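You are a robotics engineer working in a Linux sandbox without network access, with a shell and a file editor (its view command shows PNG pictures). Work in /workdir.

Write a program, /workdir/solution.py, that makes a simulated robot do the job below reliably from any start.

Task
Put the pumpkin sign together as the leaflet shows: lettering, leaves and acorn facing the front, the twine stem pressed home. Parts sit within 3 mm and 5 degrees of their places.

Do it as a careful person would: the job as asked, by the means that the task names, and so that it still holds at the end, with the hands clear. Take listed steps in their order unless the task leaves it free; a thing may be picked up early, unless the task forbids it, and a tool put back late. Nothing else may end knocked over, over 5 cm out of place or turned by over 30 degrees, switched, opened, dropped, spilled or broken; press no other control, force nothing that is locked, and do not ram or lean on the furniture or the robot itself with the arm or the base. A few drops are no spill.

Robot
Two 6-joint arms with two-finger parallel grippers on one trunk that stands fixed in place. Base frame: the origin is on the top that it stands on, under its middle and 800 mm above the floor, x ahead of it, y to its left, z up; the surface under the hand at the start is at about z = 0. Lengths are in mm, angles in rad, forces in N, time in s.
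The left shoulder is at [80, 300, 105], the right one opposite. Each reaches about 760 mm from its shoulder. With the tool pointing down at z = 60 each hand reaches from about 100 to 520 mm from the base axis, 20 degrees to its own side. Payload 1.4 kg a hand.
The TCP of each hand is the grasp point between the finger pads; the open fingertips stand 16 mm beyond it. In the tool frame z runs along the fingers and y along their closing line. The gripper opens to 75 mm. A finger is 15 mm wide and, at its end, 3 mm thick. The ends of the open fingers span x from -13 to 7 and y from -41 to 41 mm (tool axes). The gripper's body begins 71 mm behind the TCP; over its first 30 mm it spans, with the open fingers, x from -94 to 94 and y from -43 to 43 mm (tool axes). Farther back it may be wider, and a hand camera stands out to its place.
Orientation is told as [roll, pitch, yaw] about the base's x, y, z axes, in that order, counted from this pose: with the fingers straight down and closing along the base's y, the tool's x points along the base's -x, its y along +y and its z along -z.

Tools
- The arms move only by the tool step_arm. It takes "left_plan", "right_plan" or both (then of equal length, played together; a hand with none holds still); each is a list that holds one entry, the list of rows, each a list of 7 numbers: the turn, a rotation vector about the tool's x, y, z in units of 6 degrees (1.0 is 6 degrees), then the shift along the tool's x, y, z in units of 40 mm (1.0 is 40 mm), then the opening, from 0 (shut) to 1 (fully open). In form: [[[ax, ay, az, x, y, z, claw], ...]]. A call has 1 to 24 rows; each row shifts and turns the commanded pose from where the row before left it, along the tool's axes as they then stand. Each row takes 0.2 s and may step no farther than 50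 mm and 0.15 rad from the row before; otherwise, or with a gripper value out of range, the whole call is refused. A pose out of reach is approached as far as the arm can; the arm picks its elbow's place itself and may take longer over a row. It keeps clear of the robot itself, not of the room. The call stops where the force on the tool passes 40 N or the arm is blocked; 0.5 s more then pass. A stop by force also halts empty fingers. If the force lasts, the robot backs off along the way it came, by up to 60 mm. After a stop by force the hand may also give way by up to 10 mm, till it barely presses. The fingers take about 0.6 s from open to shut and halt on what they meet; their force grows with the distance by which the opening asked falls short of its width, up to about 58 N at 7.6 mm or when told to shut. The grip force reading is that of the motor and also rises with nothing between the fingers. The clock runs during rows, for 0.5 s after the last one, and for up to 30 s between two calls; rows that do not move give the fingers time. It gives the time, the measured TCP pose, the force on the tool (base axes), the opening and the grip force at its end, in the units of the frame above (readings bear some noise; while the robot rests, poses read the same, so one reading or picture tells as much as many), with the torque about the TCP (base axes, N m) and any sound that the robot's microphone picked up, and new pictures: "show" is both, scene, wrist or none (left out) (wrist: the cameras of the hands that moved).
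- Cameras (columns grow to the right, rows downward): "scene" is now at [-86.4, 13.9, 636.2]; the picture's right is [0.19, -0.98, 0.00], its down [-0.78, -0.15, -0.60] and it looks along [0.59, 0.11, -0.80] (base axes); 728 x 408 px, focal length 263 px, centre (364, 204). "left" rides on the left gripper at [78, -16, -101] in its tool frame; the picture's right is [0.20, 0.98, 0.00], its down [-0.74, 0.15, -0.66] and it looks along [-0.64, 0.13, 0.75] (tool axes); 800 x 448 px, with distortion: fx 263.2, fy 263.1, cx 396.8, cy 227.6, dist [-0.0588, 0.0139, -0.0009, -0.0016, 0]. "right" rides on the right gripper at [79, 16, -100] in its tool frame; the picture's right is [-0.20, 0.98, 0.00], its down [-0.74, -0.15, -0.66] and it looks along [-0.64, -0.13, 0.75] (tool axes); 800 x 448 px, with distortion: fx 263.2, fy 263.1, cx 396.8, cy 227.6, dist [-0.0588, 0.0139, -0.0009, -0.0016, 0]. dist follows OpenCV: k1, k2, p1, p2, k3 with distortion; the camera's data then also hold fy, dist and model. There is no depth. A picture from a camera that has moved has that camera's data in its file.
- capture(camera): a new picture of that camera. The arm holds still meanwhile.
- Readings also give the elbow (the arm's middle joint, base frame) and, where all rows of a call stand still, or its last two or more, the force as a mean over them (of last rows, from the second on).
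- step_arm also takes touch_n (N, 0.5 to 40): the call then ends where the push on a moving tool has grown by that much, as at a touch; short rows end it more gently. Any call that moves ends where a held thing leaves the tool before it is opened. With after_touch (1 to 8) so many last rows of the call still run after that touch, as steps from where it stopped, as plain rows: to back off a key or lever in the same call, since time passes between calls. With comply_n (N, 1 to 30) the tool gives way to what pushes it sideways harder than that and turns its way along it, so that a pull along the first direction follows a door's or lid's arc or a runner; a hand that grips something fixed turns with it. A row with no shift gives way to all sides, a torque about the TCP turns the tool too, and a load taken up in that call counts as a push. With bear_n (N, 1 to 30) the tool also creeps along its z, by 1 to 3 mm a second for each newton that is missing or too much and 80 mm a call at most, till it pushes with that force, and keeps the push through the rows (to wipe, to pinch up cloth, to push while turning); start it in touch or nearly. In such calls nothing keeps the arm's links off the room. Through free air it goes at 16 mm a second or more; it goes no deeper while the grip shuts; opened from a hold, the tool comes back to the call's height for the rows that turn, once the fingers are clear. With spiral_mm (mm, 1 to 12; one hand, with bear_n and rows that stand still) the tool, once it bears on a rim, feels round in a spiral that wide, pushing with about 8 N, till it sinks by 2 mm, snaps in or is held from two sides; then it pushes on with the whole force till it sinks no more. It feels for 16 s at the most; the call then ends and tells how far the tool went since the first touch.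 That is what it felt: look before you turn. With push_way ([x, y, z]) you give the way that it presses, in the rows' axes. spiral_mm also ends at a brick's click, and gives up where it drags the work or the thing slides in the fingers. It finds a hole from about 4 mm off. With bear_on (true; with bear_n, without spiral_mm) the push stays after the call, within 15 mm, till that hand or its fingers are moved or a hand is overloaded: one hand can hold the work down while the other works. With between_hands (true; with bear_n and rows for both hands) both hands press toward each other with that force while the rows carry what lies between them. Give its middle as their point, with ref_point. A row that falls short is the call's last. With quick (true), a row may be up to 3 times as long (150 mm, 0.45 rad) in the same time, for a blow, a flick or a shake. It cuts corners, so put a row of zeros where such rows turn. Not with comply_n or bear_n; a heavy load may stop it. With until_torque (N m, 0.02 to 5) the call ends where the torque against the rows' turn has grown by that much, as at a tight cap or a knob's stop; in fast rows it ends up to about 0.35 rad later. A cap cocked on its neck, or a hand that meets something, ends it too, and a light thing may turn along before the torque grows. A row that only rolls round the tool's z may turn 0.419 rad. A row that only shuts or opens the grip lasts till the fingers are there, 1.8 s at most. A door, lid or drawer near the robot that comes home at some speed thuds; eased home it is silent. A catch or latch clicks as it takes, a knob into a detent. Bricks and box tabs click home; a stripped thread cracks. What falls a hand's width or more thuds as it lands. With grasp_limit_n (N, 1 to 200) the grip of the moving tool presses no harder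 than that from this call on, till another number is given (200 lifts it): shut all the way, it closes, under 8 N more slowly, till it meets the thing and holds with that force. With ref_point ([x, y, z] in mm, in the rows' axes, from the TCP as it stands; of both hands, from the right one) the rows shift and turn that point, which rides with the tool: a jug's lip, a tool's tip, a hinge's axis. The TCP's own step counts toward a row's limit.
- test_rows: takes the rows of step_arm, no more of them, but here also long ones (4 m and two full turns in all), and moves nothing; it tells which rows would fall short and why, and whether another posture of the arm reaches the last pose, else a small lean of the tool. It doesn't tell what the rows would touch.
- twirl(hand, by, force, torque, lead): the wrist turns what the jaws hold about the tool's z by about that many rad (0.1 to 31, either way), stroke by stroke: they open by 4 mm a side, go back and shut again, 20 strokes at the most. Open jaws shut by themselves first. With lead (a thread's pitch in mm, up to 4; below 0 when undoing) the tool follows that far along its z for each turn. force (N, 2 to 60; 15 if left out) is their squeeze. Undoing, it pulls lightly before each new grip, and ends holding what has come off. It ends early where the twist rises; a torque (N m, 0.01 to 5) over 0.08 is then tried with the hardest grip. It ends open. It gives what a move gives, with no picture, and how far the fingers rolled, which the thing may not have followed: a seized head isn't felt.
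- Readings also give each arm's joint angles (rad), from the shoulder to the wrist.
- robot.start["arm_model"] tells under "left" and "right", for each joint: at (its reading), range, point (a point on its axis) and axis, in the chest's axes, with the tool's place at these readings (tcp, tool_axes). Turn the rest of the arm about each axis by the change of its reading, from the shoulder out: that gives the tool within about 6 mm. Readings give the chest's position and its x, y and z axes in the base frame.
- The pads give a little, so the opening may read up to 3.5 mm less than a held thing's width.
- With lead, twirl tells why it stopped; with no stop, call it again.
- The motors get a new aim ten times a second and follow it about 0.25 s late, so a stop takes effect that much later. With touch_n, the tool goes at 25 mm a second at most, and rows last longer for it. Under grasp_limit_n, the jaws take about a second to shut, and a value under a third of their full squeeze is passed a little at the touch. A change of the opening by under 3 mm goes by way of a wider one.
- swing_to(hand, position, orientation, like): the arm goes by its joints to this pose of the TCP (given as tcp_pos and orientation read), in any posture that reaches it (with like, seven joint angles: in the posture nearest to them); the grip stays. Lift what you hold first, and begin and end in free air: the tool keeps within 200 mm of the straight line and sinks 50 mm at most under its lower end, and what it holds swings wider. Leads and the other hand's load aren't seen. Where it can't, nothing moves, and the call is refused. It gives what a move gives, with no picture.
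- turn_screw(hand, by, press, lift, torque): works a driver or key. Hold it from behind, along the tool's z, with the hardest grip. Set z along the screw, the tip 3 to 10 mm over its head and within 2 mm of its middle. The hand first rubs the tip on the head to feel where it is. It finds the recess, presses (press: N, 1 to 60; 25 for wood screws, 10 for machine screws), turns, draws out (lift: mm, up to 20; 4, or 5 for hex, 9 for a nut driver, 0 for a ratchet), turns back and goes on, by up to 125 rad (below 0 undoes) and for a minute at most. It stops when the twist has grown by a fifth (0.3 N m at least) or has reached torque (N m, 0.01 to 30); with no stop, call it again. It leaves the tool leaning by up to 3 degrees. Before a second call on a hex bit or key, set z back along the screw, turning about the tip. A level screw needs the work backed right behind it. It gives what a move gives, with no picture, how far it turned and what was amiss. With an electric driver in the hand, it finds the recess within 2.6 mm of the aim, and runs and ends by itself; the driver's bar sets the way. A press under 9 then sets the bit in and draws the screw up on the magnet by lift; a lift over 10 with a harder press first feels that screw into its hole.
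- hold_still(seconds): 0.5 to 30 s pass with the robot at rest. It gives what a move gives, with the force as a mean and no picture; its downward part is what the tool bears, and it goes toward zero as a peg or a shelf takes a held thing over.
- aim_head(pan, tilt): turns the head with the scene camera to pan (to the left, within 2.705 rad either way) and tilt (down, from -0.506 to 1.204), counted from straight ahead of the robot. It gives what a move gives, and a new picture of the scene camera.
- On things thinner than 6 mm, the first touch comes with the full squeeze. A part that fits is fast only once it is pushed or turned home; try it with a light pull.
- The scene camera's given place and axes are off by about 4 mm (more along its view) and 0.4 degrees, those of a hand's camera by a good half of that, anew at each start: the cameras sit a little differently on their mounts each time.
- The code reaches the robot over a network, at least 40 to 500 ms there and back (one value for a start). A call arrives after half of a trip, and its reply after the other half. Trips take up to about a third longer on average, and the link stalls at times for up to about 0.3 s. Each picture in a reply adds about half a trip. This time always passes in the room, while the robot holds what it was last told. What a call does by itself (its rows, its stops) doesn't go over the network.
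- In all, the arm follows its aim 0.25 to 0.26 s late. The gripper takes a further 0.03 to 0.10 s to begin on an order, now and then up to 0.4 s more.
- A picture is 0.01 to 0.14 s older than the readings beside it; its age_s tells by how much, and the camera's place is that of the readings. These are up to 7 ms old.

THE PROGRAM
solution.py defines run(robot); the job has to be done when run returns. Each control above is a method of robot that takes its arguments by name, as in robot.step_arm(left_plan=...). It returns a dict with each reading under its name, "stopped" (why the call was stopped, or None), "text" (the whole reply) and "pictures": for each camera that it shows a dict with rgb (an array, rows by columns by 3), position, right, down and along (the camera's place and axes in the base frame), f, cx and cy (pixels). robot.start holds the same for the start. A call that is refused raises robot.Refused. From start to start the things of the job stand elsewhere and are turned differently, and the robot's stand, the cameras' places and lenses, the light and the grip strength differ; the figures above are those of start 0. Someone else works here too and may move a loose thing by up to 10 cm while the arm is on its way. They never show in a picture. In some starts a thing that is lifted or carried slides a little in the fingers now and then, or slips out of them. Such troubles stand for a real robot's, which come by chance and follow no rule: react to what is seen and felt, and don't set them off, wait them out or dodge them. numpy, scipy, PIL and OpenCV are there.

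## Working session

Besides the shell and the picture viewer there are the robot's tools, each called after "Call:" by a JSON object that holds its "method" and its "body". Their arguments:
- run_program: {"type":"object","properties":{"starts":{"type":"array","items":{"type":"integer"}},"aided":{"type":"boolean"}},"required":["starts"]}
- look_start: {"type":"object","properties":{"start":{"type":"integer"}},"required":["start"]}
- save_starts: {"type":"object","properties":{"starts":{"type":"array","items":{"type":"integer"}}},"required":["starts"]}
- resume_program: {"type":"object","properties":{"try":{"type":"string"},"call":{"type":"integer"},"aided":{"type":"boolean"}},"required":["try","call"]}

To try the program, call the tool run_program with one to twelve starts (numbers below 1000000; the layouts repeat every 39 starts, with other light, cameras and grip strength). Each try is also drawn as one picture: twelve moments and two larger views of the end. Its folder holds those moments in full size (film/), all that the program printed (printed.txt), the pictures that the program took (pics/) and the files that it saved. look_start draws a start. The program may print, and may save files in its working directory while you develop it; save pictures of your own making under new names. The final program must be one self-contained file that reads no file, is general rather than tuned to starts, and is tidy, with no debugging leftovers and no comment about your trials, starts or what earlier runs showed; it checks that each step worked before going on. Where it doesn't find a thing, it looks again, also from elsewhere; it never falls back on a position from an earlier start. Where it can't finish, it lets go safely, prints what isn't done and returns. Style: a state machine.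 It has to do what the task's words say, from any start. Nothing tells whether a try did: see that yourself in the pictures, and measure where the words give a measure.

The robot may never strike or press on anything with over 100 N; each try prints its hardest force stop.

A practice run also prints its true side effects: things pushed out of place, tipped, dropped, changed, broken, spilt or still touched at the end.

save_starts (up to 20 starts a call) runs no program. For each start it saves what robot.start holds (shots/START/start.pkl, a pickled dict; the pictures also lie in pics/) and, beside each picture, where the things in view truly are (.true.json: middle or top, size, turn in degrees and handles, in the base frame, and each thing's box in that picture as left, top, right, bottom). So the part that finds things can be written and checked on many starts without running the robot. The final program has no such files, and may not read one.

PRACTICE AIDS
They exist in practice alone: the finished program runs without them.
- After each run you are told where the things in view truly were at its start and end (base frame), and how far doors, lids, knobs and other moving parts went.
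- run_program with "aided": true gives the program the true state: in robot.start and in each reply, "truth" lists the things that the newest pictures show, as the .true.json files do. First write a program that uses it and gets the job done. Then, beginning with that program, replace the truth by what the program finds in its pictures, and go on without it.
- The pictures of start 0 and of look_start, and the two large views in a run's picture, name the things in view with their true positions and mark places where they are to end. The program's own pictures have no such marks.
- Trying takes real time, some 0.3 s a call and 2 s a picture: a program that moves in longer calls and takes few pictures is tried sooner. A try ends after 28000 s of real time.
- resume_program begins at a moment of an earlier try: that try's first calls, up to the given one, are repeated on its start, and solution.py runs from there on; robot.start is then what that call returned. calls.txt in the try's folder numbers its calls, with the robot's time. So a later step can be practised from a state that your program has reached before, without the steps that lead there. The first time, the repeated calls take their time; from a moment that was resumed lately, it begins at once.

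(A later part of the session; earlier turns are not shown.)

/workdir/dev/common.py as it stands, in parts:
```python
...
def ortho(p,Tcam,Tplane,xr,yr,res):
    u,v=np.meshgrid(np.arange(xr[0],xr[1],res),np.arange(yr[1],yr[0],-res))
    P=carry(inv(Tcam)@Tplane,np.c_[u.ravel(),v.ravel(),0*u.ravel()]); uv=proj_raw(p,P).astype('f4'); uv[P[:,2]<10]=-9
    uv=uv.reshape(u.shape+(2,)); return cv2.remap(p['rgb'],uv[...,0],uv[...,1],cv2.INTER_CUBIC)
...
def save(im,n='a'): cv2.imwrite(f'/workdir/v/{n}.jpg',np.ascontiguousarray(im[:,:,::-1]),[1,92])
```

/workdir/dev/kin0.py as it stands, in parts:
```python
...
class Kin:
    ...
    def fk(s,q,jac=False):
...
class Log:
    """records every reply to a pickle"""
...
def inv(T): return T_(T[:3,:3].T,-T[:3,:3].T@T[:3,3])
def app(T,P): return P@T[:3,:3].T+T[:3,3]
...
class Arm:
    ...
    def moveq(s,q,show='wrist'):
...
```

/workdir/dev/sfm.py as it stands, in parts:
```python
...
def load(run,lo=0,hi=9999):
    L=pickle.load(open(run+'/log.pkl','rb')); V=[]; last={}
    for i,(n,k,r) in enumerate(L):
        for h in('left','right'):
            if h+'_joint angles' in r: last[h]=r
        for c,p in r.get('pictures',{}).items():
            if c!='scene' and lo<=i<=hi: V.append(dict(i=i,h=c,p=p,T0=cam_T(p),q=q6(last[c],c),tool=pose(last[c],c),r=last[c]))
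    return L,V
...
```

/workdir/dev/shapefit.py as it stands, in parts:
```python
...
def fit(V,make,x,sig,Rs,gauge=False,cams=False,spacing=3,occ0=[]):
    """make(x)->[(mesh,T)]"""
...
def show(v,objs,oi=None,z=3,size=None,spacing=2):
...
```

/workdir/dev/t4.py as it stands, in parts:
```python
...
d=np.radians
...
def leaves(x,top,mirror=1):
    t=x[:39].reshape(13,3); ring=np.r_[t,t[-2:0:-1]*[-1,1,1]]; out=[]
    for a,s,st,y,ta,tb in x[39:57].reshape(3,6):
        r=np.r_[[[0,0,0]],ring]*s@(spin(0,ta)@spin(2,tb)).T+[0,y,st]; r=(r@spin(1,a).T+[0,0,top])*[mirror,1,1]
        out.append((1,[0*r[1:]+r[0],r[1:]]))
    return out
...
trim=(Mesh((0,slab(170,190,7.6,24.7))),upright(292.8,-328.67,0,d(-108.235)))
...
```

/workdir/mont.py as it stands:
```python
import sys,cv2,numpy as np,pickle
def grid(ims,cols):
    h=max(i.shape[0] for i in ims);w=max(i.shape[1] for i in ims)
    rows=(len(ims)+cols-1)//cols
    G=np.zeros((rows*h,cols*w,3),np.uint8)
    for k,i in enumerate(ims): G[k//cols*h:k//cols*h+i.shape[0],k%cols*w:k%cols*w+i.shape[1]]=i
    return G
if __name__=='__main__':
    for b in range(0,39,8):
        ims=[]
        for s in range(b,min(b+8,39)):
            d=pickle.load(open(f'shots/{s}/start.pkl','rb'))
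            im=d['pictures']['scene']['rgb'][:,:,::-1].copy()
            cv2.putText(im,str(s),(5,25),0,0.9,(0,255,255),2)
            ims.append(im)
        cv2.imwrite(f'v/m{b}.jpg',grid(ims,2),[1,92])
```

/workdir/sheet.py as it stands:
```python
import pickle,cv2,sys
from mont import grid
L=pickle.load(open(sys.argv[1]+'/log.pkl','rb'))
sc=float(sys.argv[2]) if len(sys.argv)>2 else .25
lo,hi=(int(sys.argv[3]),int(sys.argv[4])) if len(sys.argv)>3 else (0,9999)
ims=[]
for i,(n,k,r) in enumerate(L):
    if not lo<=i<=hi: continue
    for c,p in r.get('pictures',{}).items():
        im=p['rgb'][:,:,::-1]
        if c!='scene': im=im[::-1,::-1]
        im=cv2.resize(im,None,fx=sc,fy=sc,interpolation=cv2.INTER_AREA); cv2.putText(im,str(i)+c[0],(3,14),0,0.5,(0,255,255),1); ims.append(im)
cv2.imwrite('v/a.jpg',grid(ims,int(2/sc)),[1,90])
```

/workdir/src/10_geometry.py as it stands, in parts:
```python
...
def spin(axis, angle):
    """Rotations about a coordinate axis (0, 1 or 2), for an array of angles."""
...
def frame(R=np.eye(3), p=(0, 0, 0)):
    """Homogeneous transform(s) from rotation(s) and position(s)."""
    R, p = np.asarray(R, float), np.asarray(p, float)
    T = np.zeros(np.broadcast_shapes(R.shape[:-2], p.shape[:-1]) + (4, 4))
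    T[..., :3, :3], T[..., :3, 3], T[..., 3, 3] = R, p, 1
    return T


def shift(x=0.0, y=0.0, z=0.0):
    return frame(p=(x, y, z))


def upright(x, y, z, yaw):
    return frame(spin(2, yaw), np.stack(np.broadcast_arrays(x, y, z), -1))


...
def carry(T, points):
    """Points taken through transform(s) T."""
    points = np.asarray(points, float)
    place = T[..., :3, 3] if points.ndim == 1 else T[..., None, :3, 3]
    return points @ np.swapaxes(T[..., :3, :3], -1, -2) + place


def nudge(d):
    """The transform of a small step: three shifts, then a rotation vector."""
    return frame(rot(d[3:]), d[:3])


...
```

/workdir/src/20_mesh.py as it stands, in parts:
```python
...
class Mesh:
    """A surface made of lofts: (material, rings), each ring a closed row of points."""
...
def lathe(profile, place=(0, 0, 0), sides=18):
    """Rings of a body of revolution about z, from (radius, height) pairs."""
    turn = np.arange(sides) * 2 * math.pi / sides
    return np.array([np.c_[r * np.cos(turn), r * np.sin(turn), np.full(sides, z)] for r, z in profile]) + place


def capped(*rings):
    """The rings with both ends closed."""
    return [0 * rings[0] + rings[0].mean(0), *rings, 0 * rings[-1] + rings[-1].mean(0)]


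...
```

View /workdir/v/a.jpg

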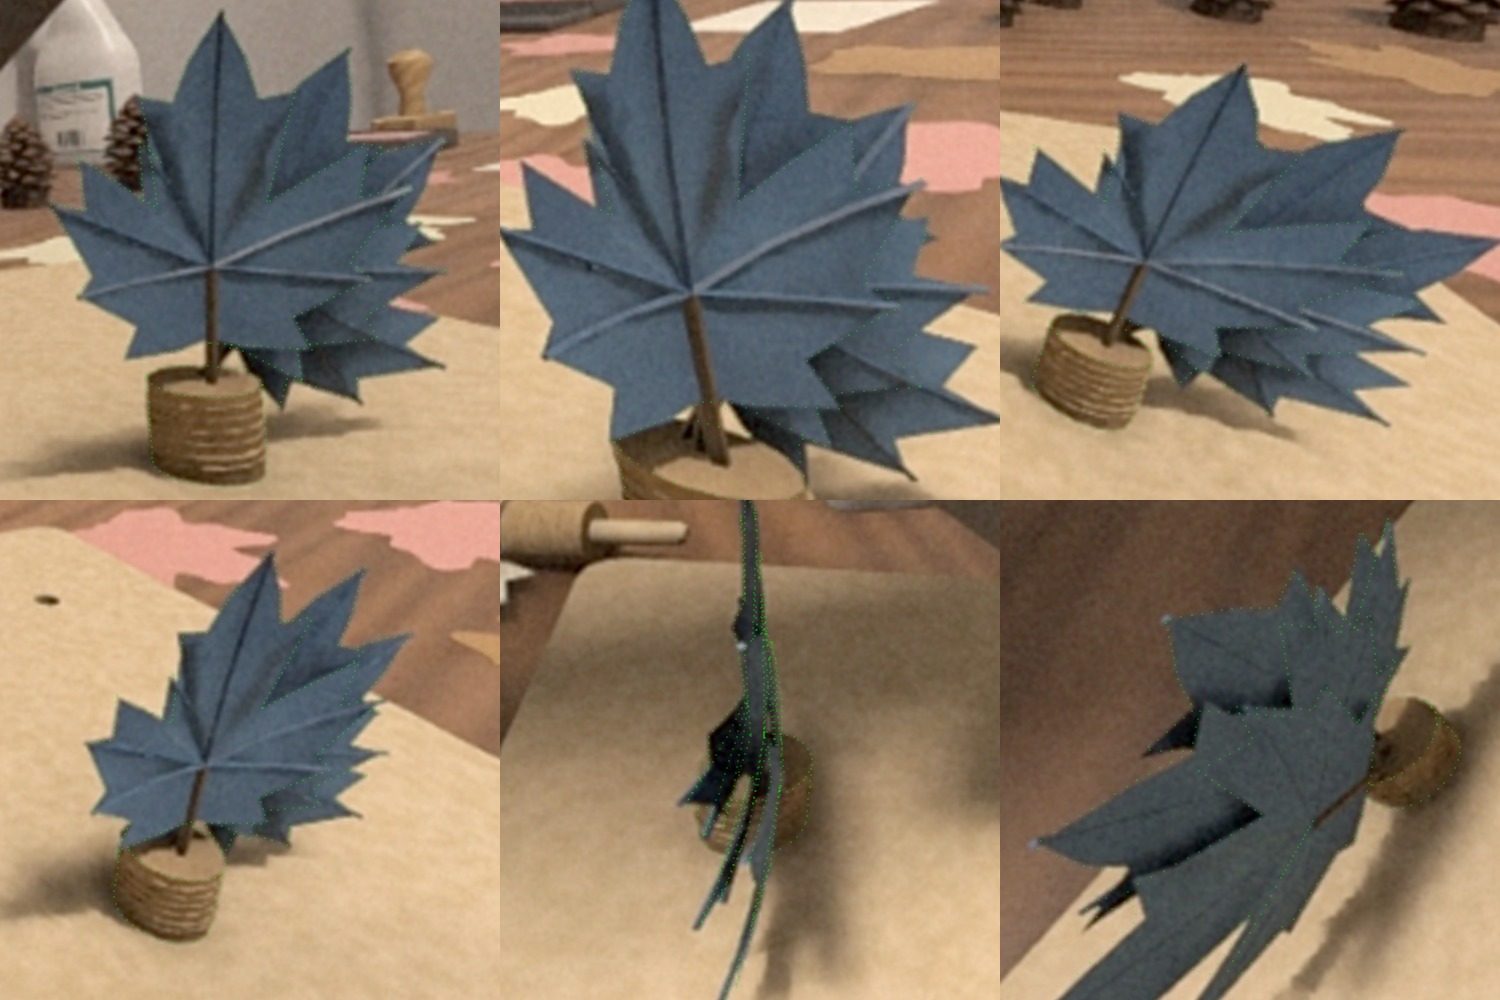

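```bash
cd /workdir; cat > dev/t6.py <<'E'
__name__='x'; exec(open('/workdir/dev/t4.py').read())
B={v['i']:v for v in V if v['i']}
xb=np.load('dev/blue.npy')
T0=frame(spin(2,d(64))@spin(0,d(-99)),[206,-184,13])@shift(9.5,7.5,-26.5)
def amesh(x):
    prof=x[12:26].reshape(7,2)
    return Mesh(*leaves(xb,14,-1),(2,lathe([(0,0),(7.55,0),(7.55,14),(0,14)])),(3,lathe([(0,x[7]),(x[8],x[7]),(x[6],x[7]+1.2),(x[6],0)])),(4,lathe(prof,x[9:12])))
make=lambda x:[(amesh(x),T0@nudge(x[:6]))]
x=np.r_[np.zeros(6),3,-18,2,-2,-13,0, 0,15,4.5,17,8,23,8.7,30,9.8,31,8.5,37,0,39.5]
W=[v for v in V if np.linalg.norm(v['Tw'][:3,3]-[206,-184,13])<260]
s0=np.r_[2,2,2,.1,.1,.1,np.zeros(20)]
mk0=lambda x:[(Mesh(*leaves(xb,14,-1),(2,lathe([(0,0),(7.55,0),(7.55,14),(0,14)]))),T0@nudge(x[:6]))]
x=fit(W,mk0,x,s0,[8,6,4,3,2],occ0=[trim],spacing=2)
s1=np.r_[s0[:6],.5,1,.5,2,2,0, 0,2,1,1,1,1,1,1,1,1,1,1,0,2]
x=fit(W,make,x,s1,[6,5,4,3,3,2,2,1.5],occ0=[trim],spacing=1.5)
print(x, make(x)[0][1]); np.save('dev/acorn.npy',x)
ims=[show(B[i],make(x),0,4,(500,500),1.5) for i in(5,11,22,121)]
def mks(x): return [(Mesh((2,lathe([(0,0),(x[2],0),(x[3],x[4]),(0,x[4])],sides=24))),upright(x[0],x[1],25,0))]
xs=fit([v for v in V if np.linalg.norm(v['Tw'][:3,3]-[358,-292,39])<260],mks,[358,-292,11.5,9,46],[1,1,1,1,1],[5,3,2,1.5],occ0=[trim],spacing=1.5)
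print(xs,carry(inv(trim[1]),[xs[0],xs[1],0]))
ims+=[show(B[i],mks(xs),0,4,(500,500),1.5) for i in(90,96)]
save(grid(ims,3))
# board
half=np.array([[69.5,20],[80,29.5],[90,43],[97,57],[101.5,72],[103,87],[101.5,102],[98,116],[92,129],[84,141],[73,152],[56,160],[31,160],[22,157],[15,151.5]])
def bmesh(x):
    h=x[6:36].reshape(15,2); o=np.r_[h,h[::-1]*[-1,1]]; t=x[36]
    L=[(0,capped(np.c_[o[:,0],0*o[:,0]+t,o[:,1]],np.c_[o[:,0],0*o[:,0]-t,o[:,1]]))]
    for hx,hz,r in((x[37],h[12,1],x[38]),(-x[37],h[12,1],x[38]),(0,h[14,1],x[39])): L.append((1,lathe([(r,.1),(0,.1)],(hx,0,hz))))
    return Mesh(*L)
Tb=upright(287,144,7,d(-72.4))
mkb=lambda x:[(bmesh(x),Tb@nudge(x[:6]))]
x=np.r_[np.zeros(6),half.ravel(),9,44,3.5,3.5]; s=np.r_[1,1,.1,.01,.005,.01,np.full(30,1.5),.02,1,.5,.5]; s[6+25]=0; s[6+23]=0
W=[v for v in V if np.linalg.norm(v['Tw'][:3,3]-[287,144,87])<330]
x=fit(W,mkb,x,s,[6,4,3,3],spacing=2); x=fit(W,mkb,x,s,[2,2,1.5],spacing=2,cams=.2)
print(x[:6],x[6:36].reshape(15,2).round(1).tolist(),x[36:]); np.save('dev/board.npy',x)
save(grid([show(B[i],mkb(x),0,2,(760,560),2) for i in(224,229,243,216)],2),'b')
T=mkb(x)[0][1]@shift(0,-9,0)@frame(spin(0,np.pi/2))
O=np.array([ortho(B[i]['p'],B[i]['Tw'],T,(-90,90),(30,130),.2).astype('f4').mean(2) for i in(162,174,224,219,202,249,190)]); O/=np.median(O,axis=(1,2),keepdims=True); np.save('dev/letters.npy',np.median(O,0))
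E
time python3 dev/t6.py | grep -v "^R [3-8]"
```

```text
R 2 n 2908 med 0.3 gauge 
R 2 n 4958 med 0.29 gauge 
R 2 n 4969 med 0.284 gauge 
R 1.5 n 4652 med 0.257 gauge 
[ -0.39   -0.012   0.259  -0.003  -0.004  -0.021   2.934 -17.72    2.003  -2.835 -12.095   0.      0.     13.684   3.985  17.197   7.877  21.442   9.278  31.406  10.538
  33.803   9.424  39.462   0.     39.62 ] [[   0.432    0.152   -0.889  234.341]
 [   0.902   -0.051    0.43  -187.687]
 [   0.02    -0.987   -0.159    9.71 ]
 [   0.       0.       0.       1.   ]]
R 2 n 1769 med 0.236 gauge 
R 1.5 n 1684 med 0.216 gauge 
[ 357.611 -292.089   11.612    8.647   46.119] [-55.025  50.11    0.   ]
R 2 n 7507 med 0.339 gauge 
R 2 n 7635 med 0.259 gauge 
R 1.5 n 7307 med 0.216 gauge 
[-0.376  0.474  0.057  0.003  0.001  0.002] [[67.5, 18.3], [81.2, 28.7], [91.0, 42.2], [97.6, 56.2], [101.7, 71.3], [103.2, 87.4], [102.2, 101.7], [99.0, 116.3], [93.3, 130.2], [84.6, 143.5], [72.9, 154.3], [62.0, 160.0], [28.7, 160.0], [22.8, 157.3], [14.9, 152.0]] [ 8.798 46.058  3.585  3.564]
real	0m9.445s
user	0m9.084s
sys	0m0.464s
```

View /workdir/v/a.jpg

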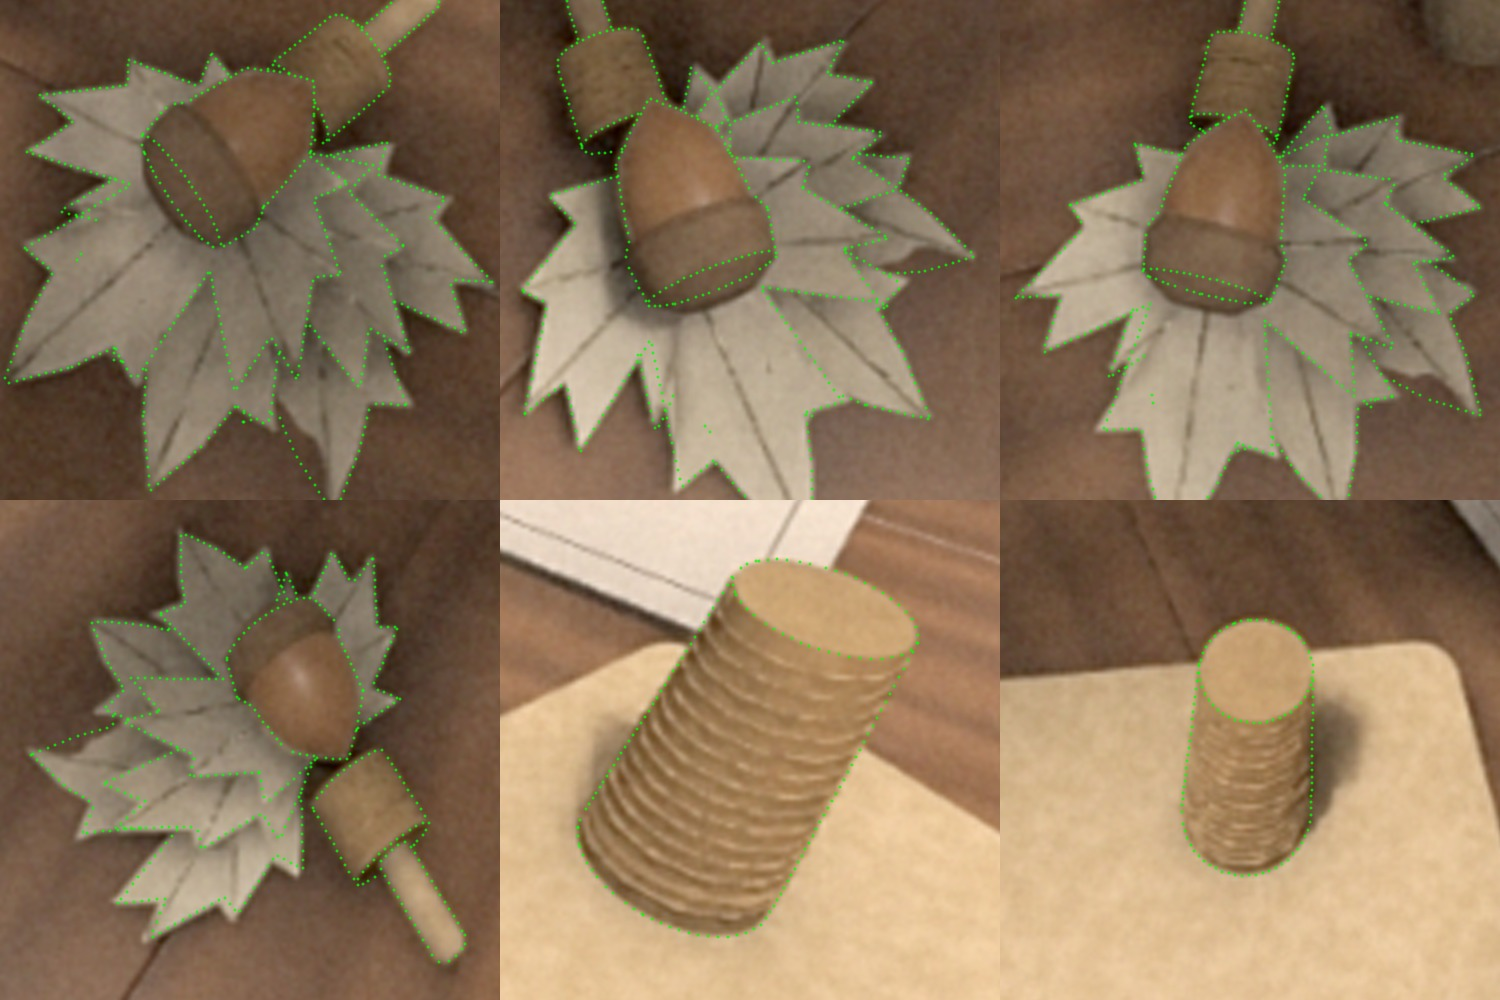

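View /workdir/v/b.jpg

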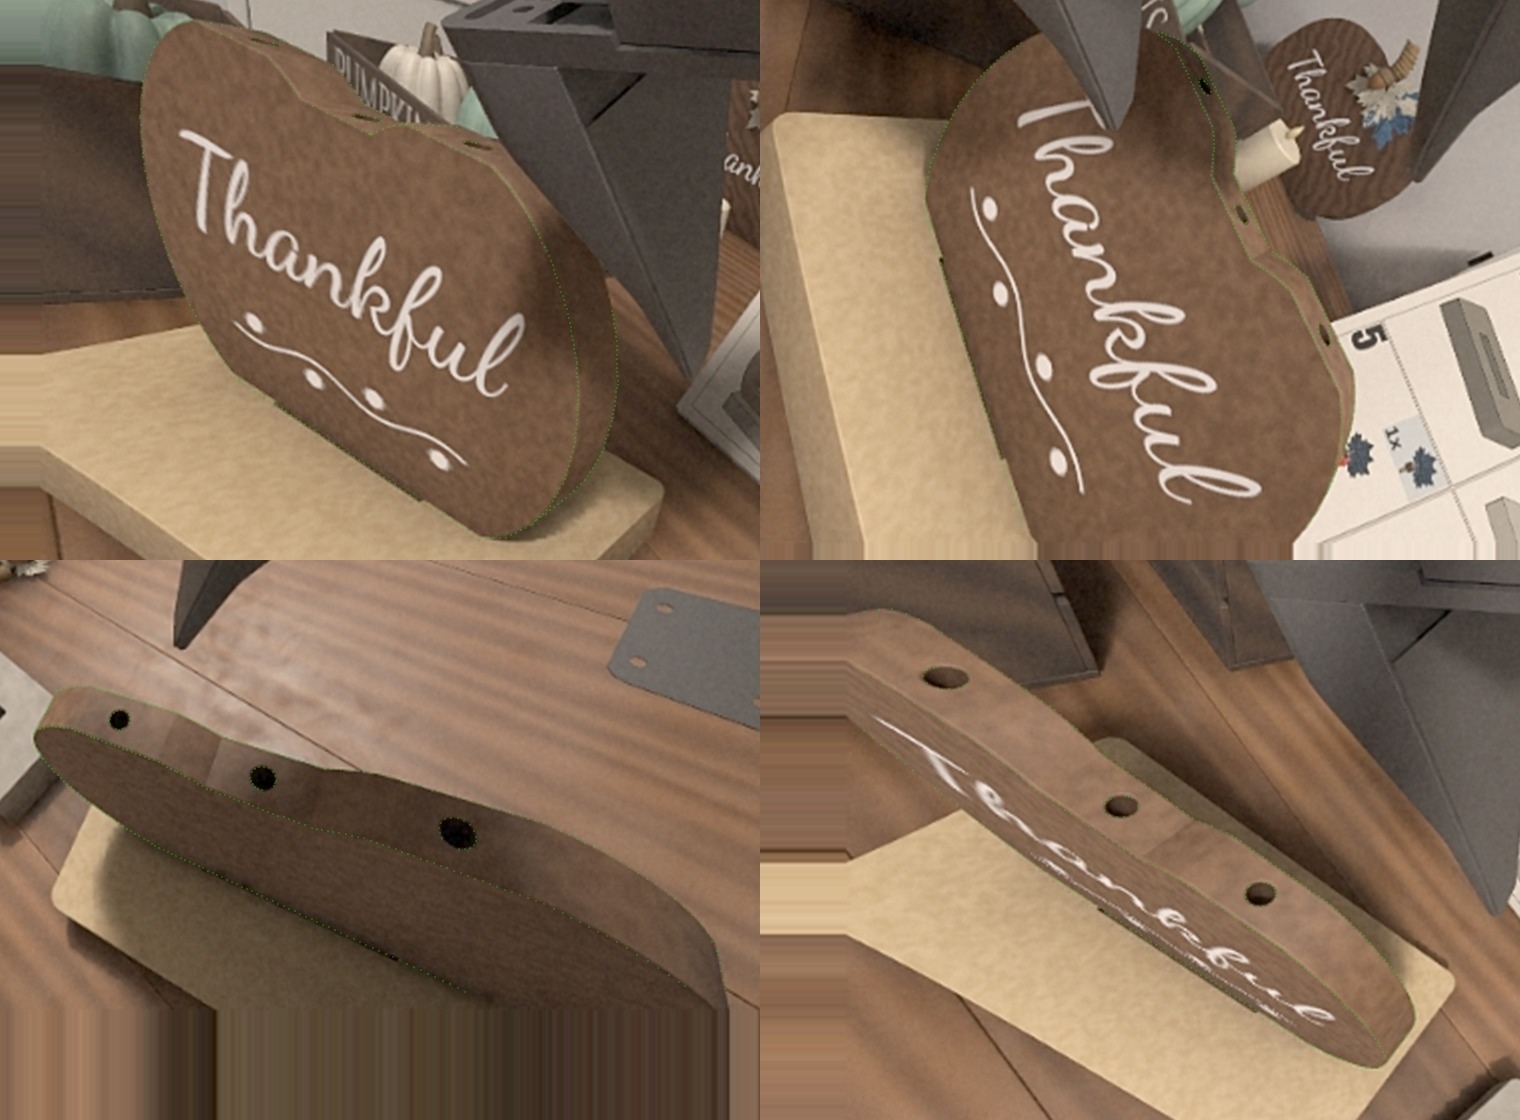

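```bash
cd /workdir
cat > dev/ex4.py <<'E'
def run(robot):
    robot=Log(robot); s=robot.start
    L=Arm(robot,'left',[]);Rr=Arm(robot,'right',[])
    try:
        for a in (L,Rr):
            q=a.q.copy(); q[2]-=0.4; a.moveq(q,None); a.moveq(np.array([0,-0.5,1.6,1.0,1.57,0]),None)
        Rr.moveq(np.array([0.5,-0.55,1.6,0.6,1.57,0]),None)
        tp=app(Rr.cmd,np.array([-10,0,-60.])); print(tp)
        best=None; rng=np.random.default_rng(0); X=Rr.cmd[:3,:3]
        for _ in range(20000):
            q=np.array([rng.uniform(-.6,1),rng.uniform(-1,.3),rng.uniform(1,2.4),rng.uniform(-1.3,1.3),rng.uniform(.4,2.7),rng.uniform(-1.8,1.8)])
            T=L.K.fk(q); C=T@L.X; v=app(inv(C),tp); dd=np.linalg.norm(v)
            if T[2,3]<300 or T[0,3]>400 or T[1,3]<30 or v[2]<0: continue
            c=np.linalg.norm(v[:2]/v[2]-[0,-.45])+abs(dd-300)/200+(1-abs((tp-C[:3,3])@X[:,1])/dd)*3
            if best is None or c<best[0]: best=(c,q)
        print(best); L.moveq(best[1],None)
        for roll,claw in ((0,1),(1.57,1),(-1.57,1),(-1.57,0),(0,0),(0.8,0.25),(-0.8,0.5),(1.57,0.25)):
            Rr.claw=claw; q=Rr.q.copy(); q[5]=roll; Rr.moveq(q,None)
            robot.step_arm(right_plan=[[[0,0,0,0,0,0,claw]]*4])
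            robot.capture(camera='left'); robot.capture(camera='right')
    finally: robot.save()
E
cat dev/kin0.py dev/ex4.py > solution.py
```

```text
(no output)
```

Call:
{"method": "run_program", "body": {"starts": [0]}}

```text
start 0: the program ran to its end; ended at 78 s after 40 calls; force stops 0; side effects: none; picture: runs/008_start0/film.png
truly, at the start (base frame, mm): slotted sign foot middle [329.0, -88.0, 16.0], turned 90.0 degrees; pumpkin-shaped sign board middle [287.0, 144.0, 87.0], turned -72.0 degrees; acorn spray middle [206.0, -184.0, 13.0], turned 64.0 degrees; leaf spray middle [236.0, -309.0, 51.0], turned -108.0 degrees; twine stem middle [358.0, -292.0, 39.0], turned -18.0 degrees; mini pumpkin middle [280.0, 395.0, 36.0], turned -5.0 degrees; sign trimmings board middle [293.0, -328.0, 13.0], turned -108.0 degrees; mini pumpkin middle [217.0, 380.0, 36.0], turned 118.0 degrees; mini pumpkin middle [427.0, 380.0, 36.0], turned -47.0 degrees; tall foam gourd middle [270.0, 467.0, 75.0], turned -76.0 degrees; sign rest middle [287.0, 145.0, 14.0], turned -72.0 degrees; wooden crate middle [250.0, 460.0, 55.0], turned 0.0 degrees; mini pumpkin middle [490.0, 395.0, 36.0], turned 141.0 degrees; wooden crate middle [460.0, 460.0, 55.0], turned 0.0 degrees; fabric maple leaf middle [352.0, -502.0, 0.0], its own corners [[369.0, -542.0, 0.0], [373.0, -464.0, 0.0], [329.0, -458.0, 0.0], [324.0, -543.0, 0.0]], 100% lying open; sign leaflet middle [538.0, -82.0, 133.0], turned -90.0 degrees
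truly, at the end (base frame, mm): slotted sign foot middle [329.0, -88.0, 16.0], turned 90.0 degrees; pumpkin-shaped sign board middle [287.0, 144.0, 87.0], turned -72.0 degrees; acorn spray middle [206.0, -184.0, 13.0], turned 64.0 degrees; leaf spray middle [236.0, -309.0, 51.0], turned -108.0 degrees; twine stem middle [358.0, -292.0, 39.0], turned -18.0 degrees; sign rest middle [287.0, 145.0, 14.0], turned -72.0 degrees
[ 271.89306706 -183.97668176  456.06329961]
(np.float64(0.4554620950254451), array([ 0.37969661, -0.61936041,  2.03332385,  0.02566003,  0.58352529,
        1.29236876]))
```

```bash
cd /workdir; python3 sheet.py $(ls -d runs/*|tail -1) 0.5 1 999
```

```text
(no output)
```

View /workdir/v/a.jpg

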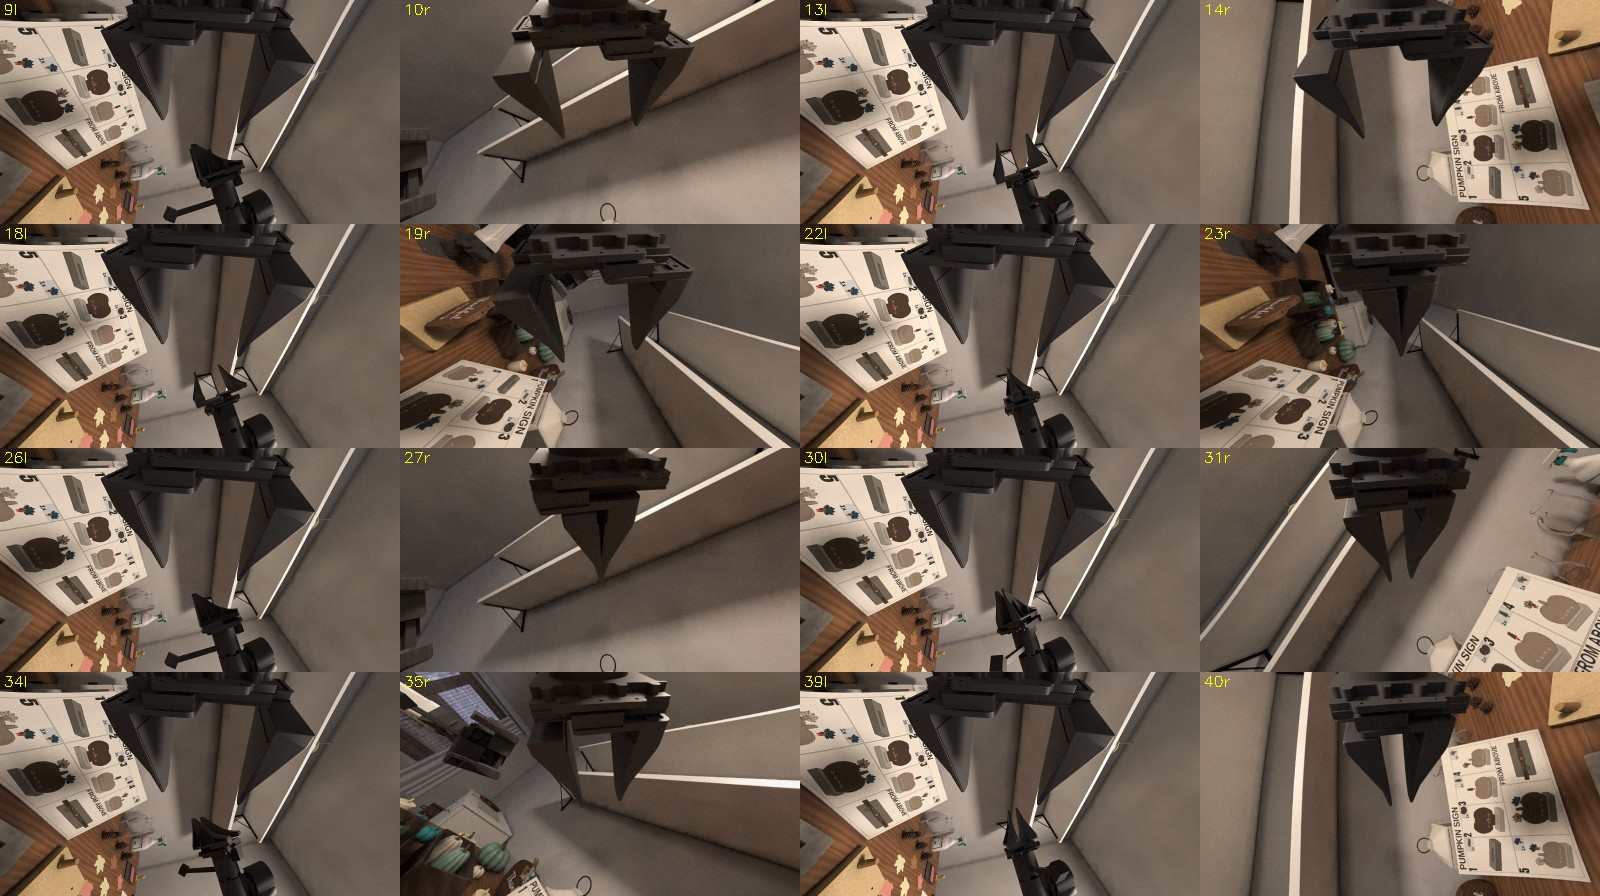

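```bash
cd /workdir; ls; ls dev src runs; wc -l src/* dev/*.py
```

```text
dev
mont.py
pics
runs
sheet.py
shots
solution.py
src
start0
tab.py
v
dev:
acorn.npy
blue.npy
board.npy
common.py
errfit.py
ex1.py
ex2.py
ex3.py
ex4.py
kin0.py
letters.npy
sfm.py
shapefit.py
t1.py
t2.py
t3.py
t4.py
t5.py
t6.py

runs:
002_start1
004_start0
005_start0
006_start0
007_start0
008_start0

src:
00_head.py
10_geometry.py
20_mesh.py
    5 src/00_head.py
  168 src/10_geometry.py
   84 src/20_mesh.py
   18 dev/common.py
   46 dev/errfit.py
   25 dev/ex1.py
   19 dev/ex2.py
   19 dev/ex3.py
   21 dev/ex4.py
  127 dev/kin0.py
   81 dev/sfm.py
   73 dev/shapefit.py
    7 dev/t1.py
   15 dev/t2.py
   20 dev/t3.py
   28 dev/t4.py
   28 dev/t5.py
   38 dev/t6.py
  822 total
```

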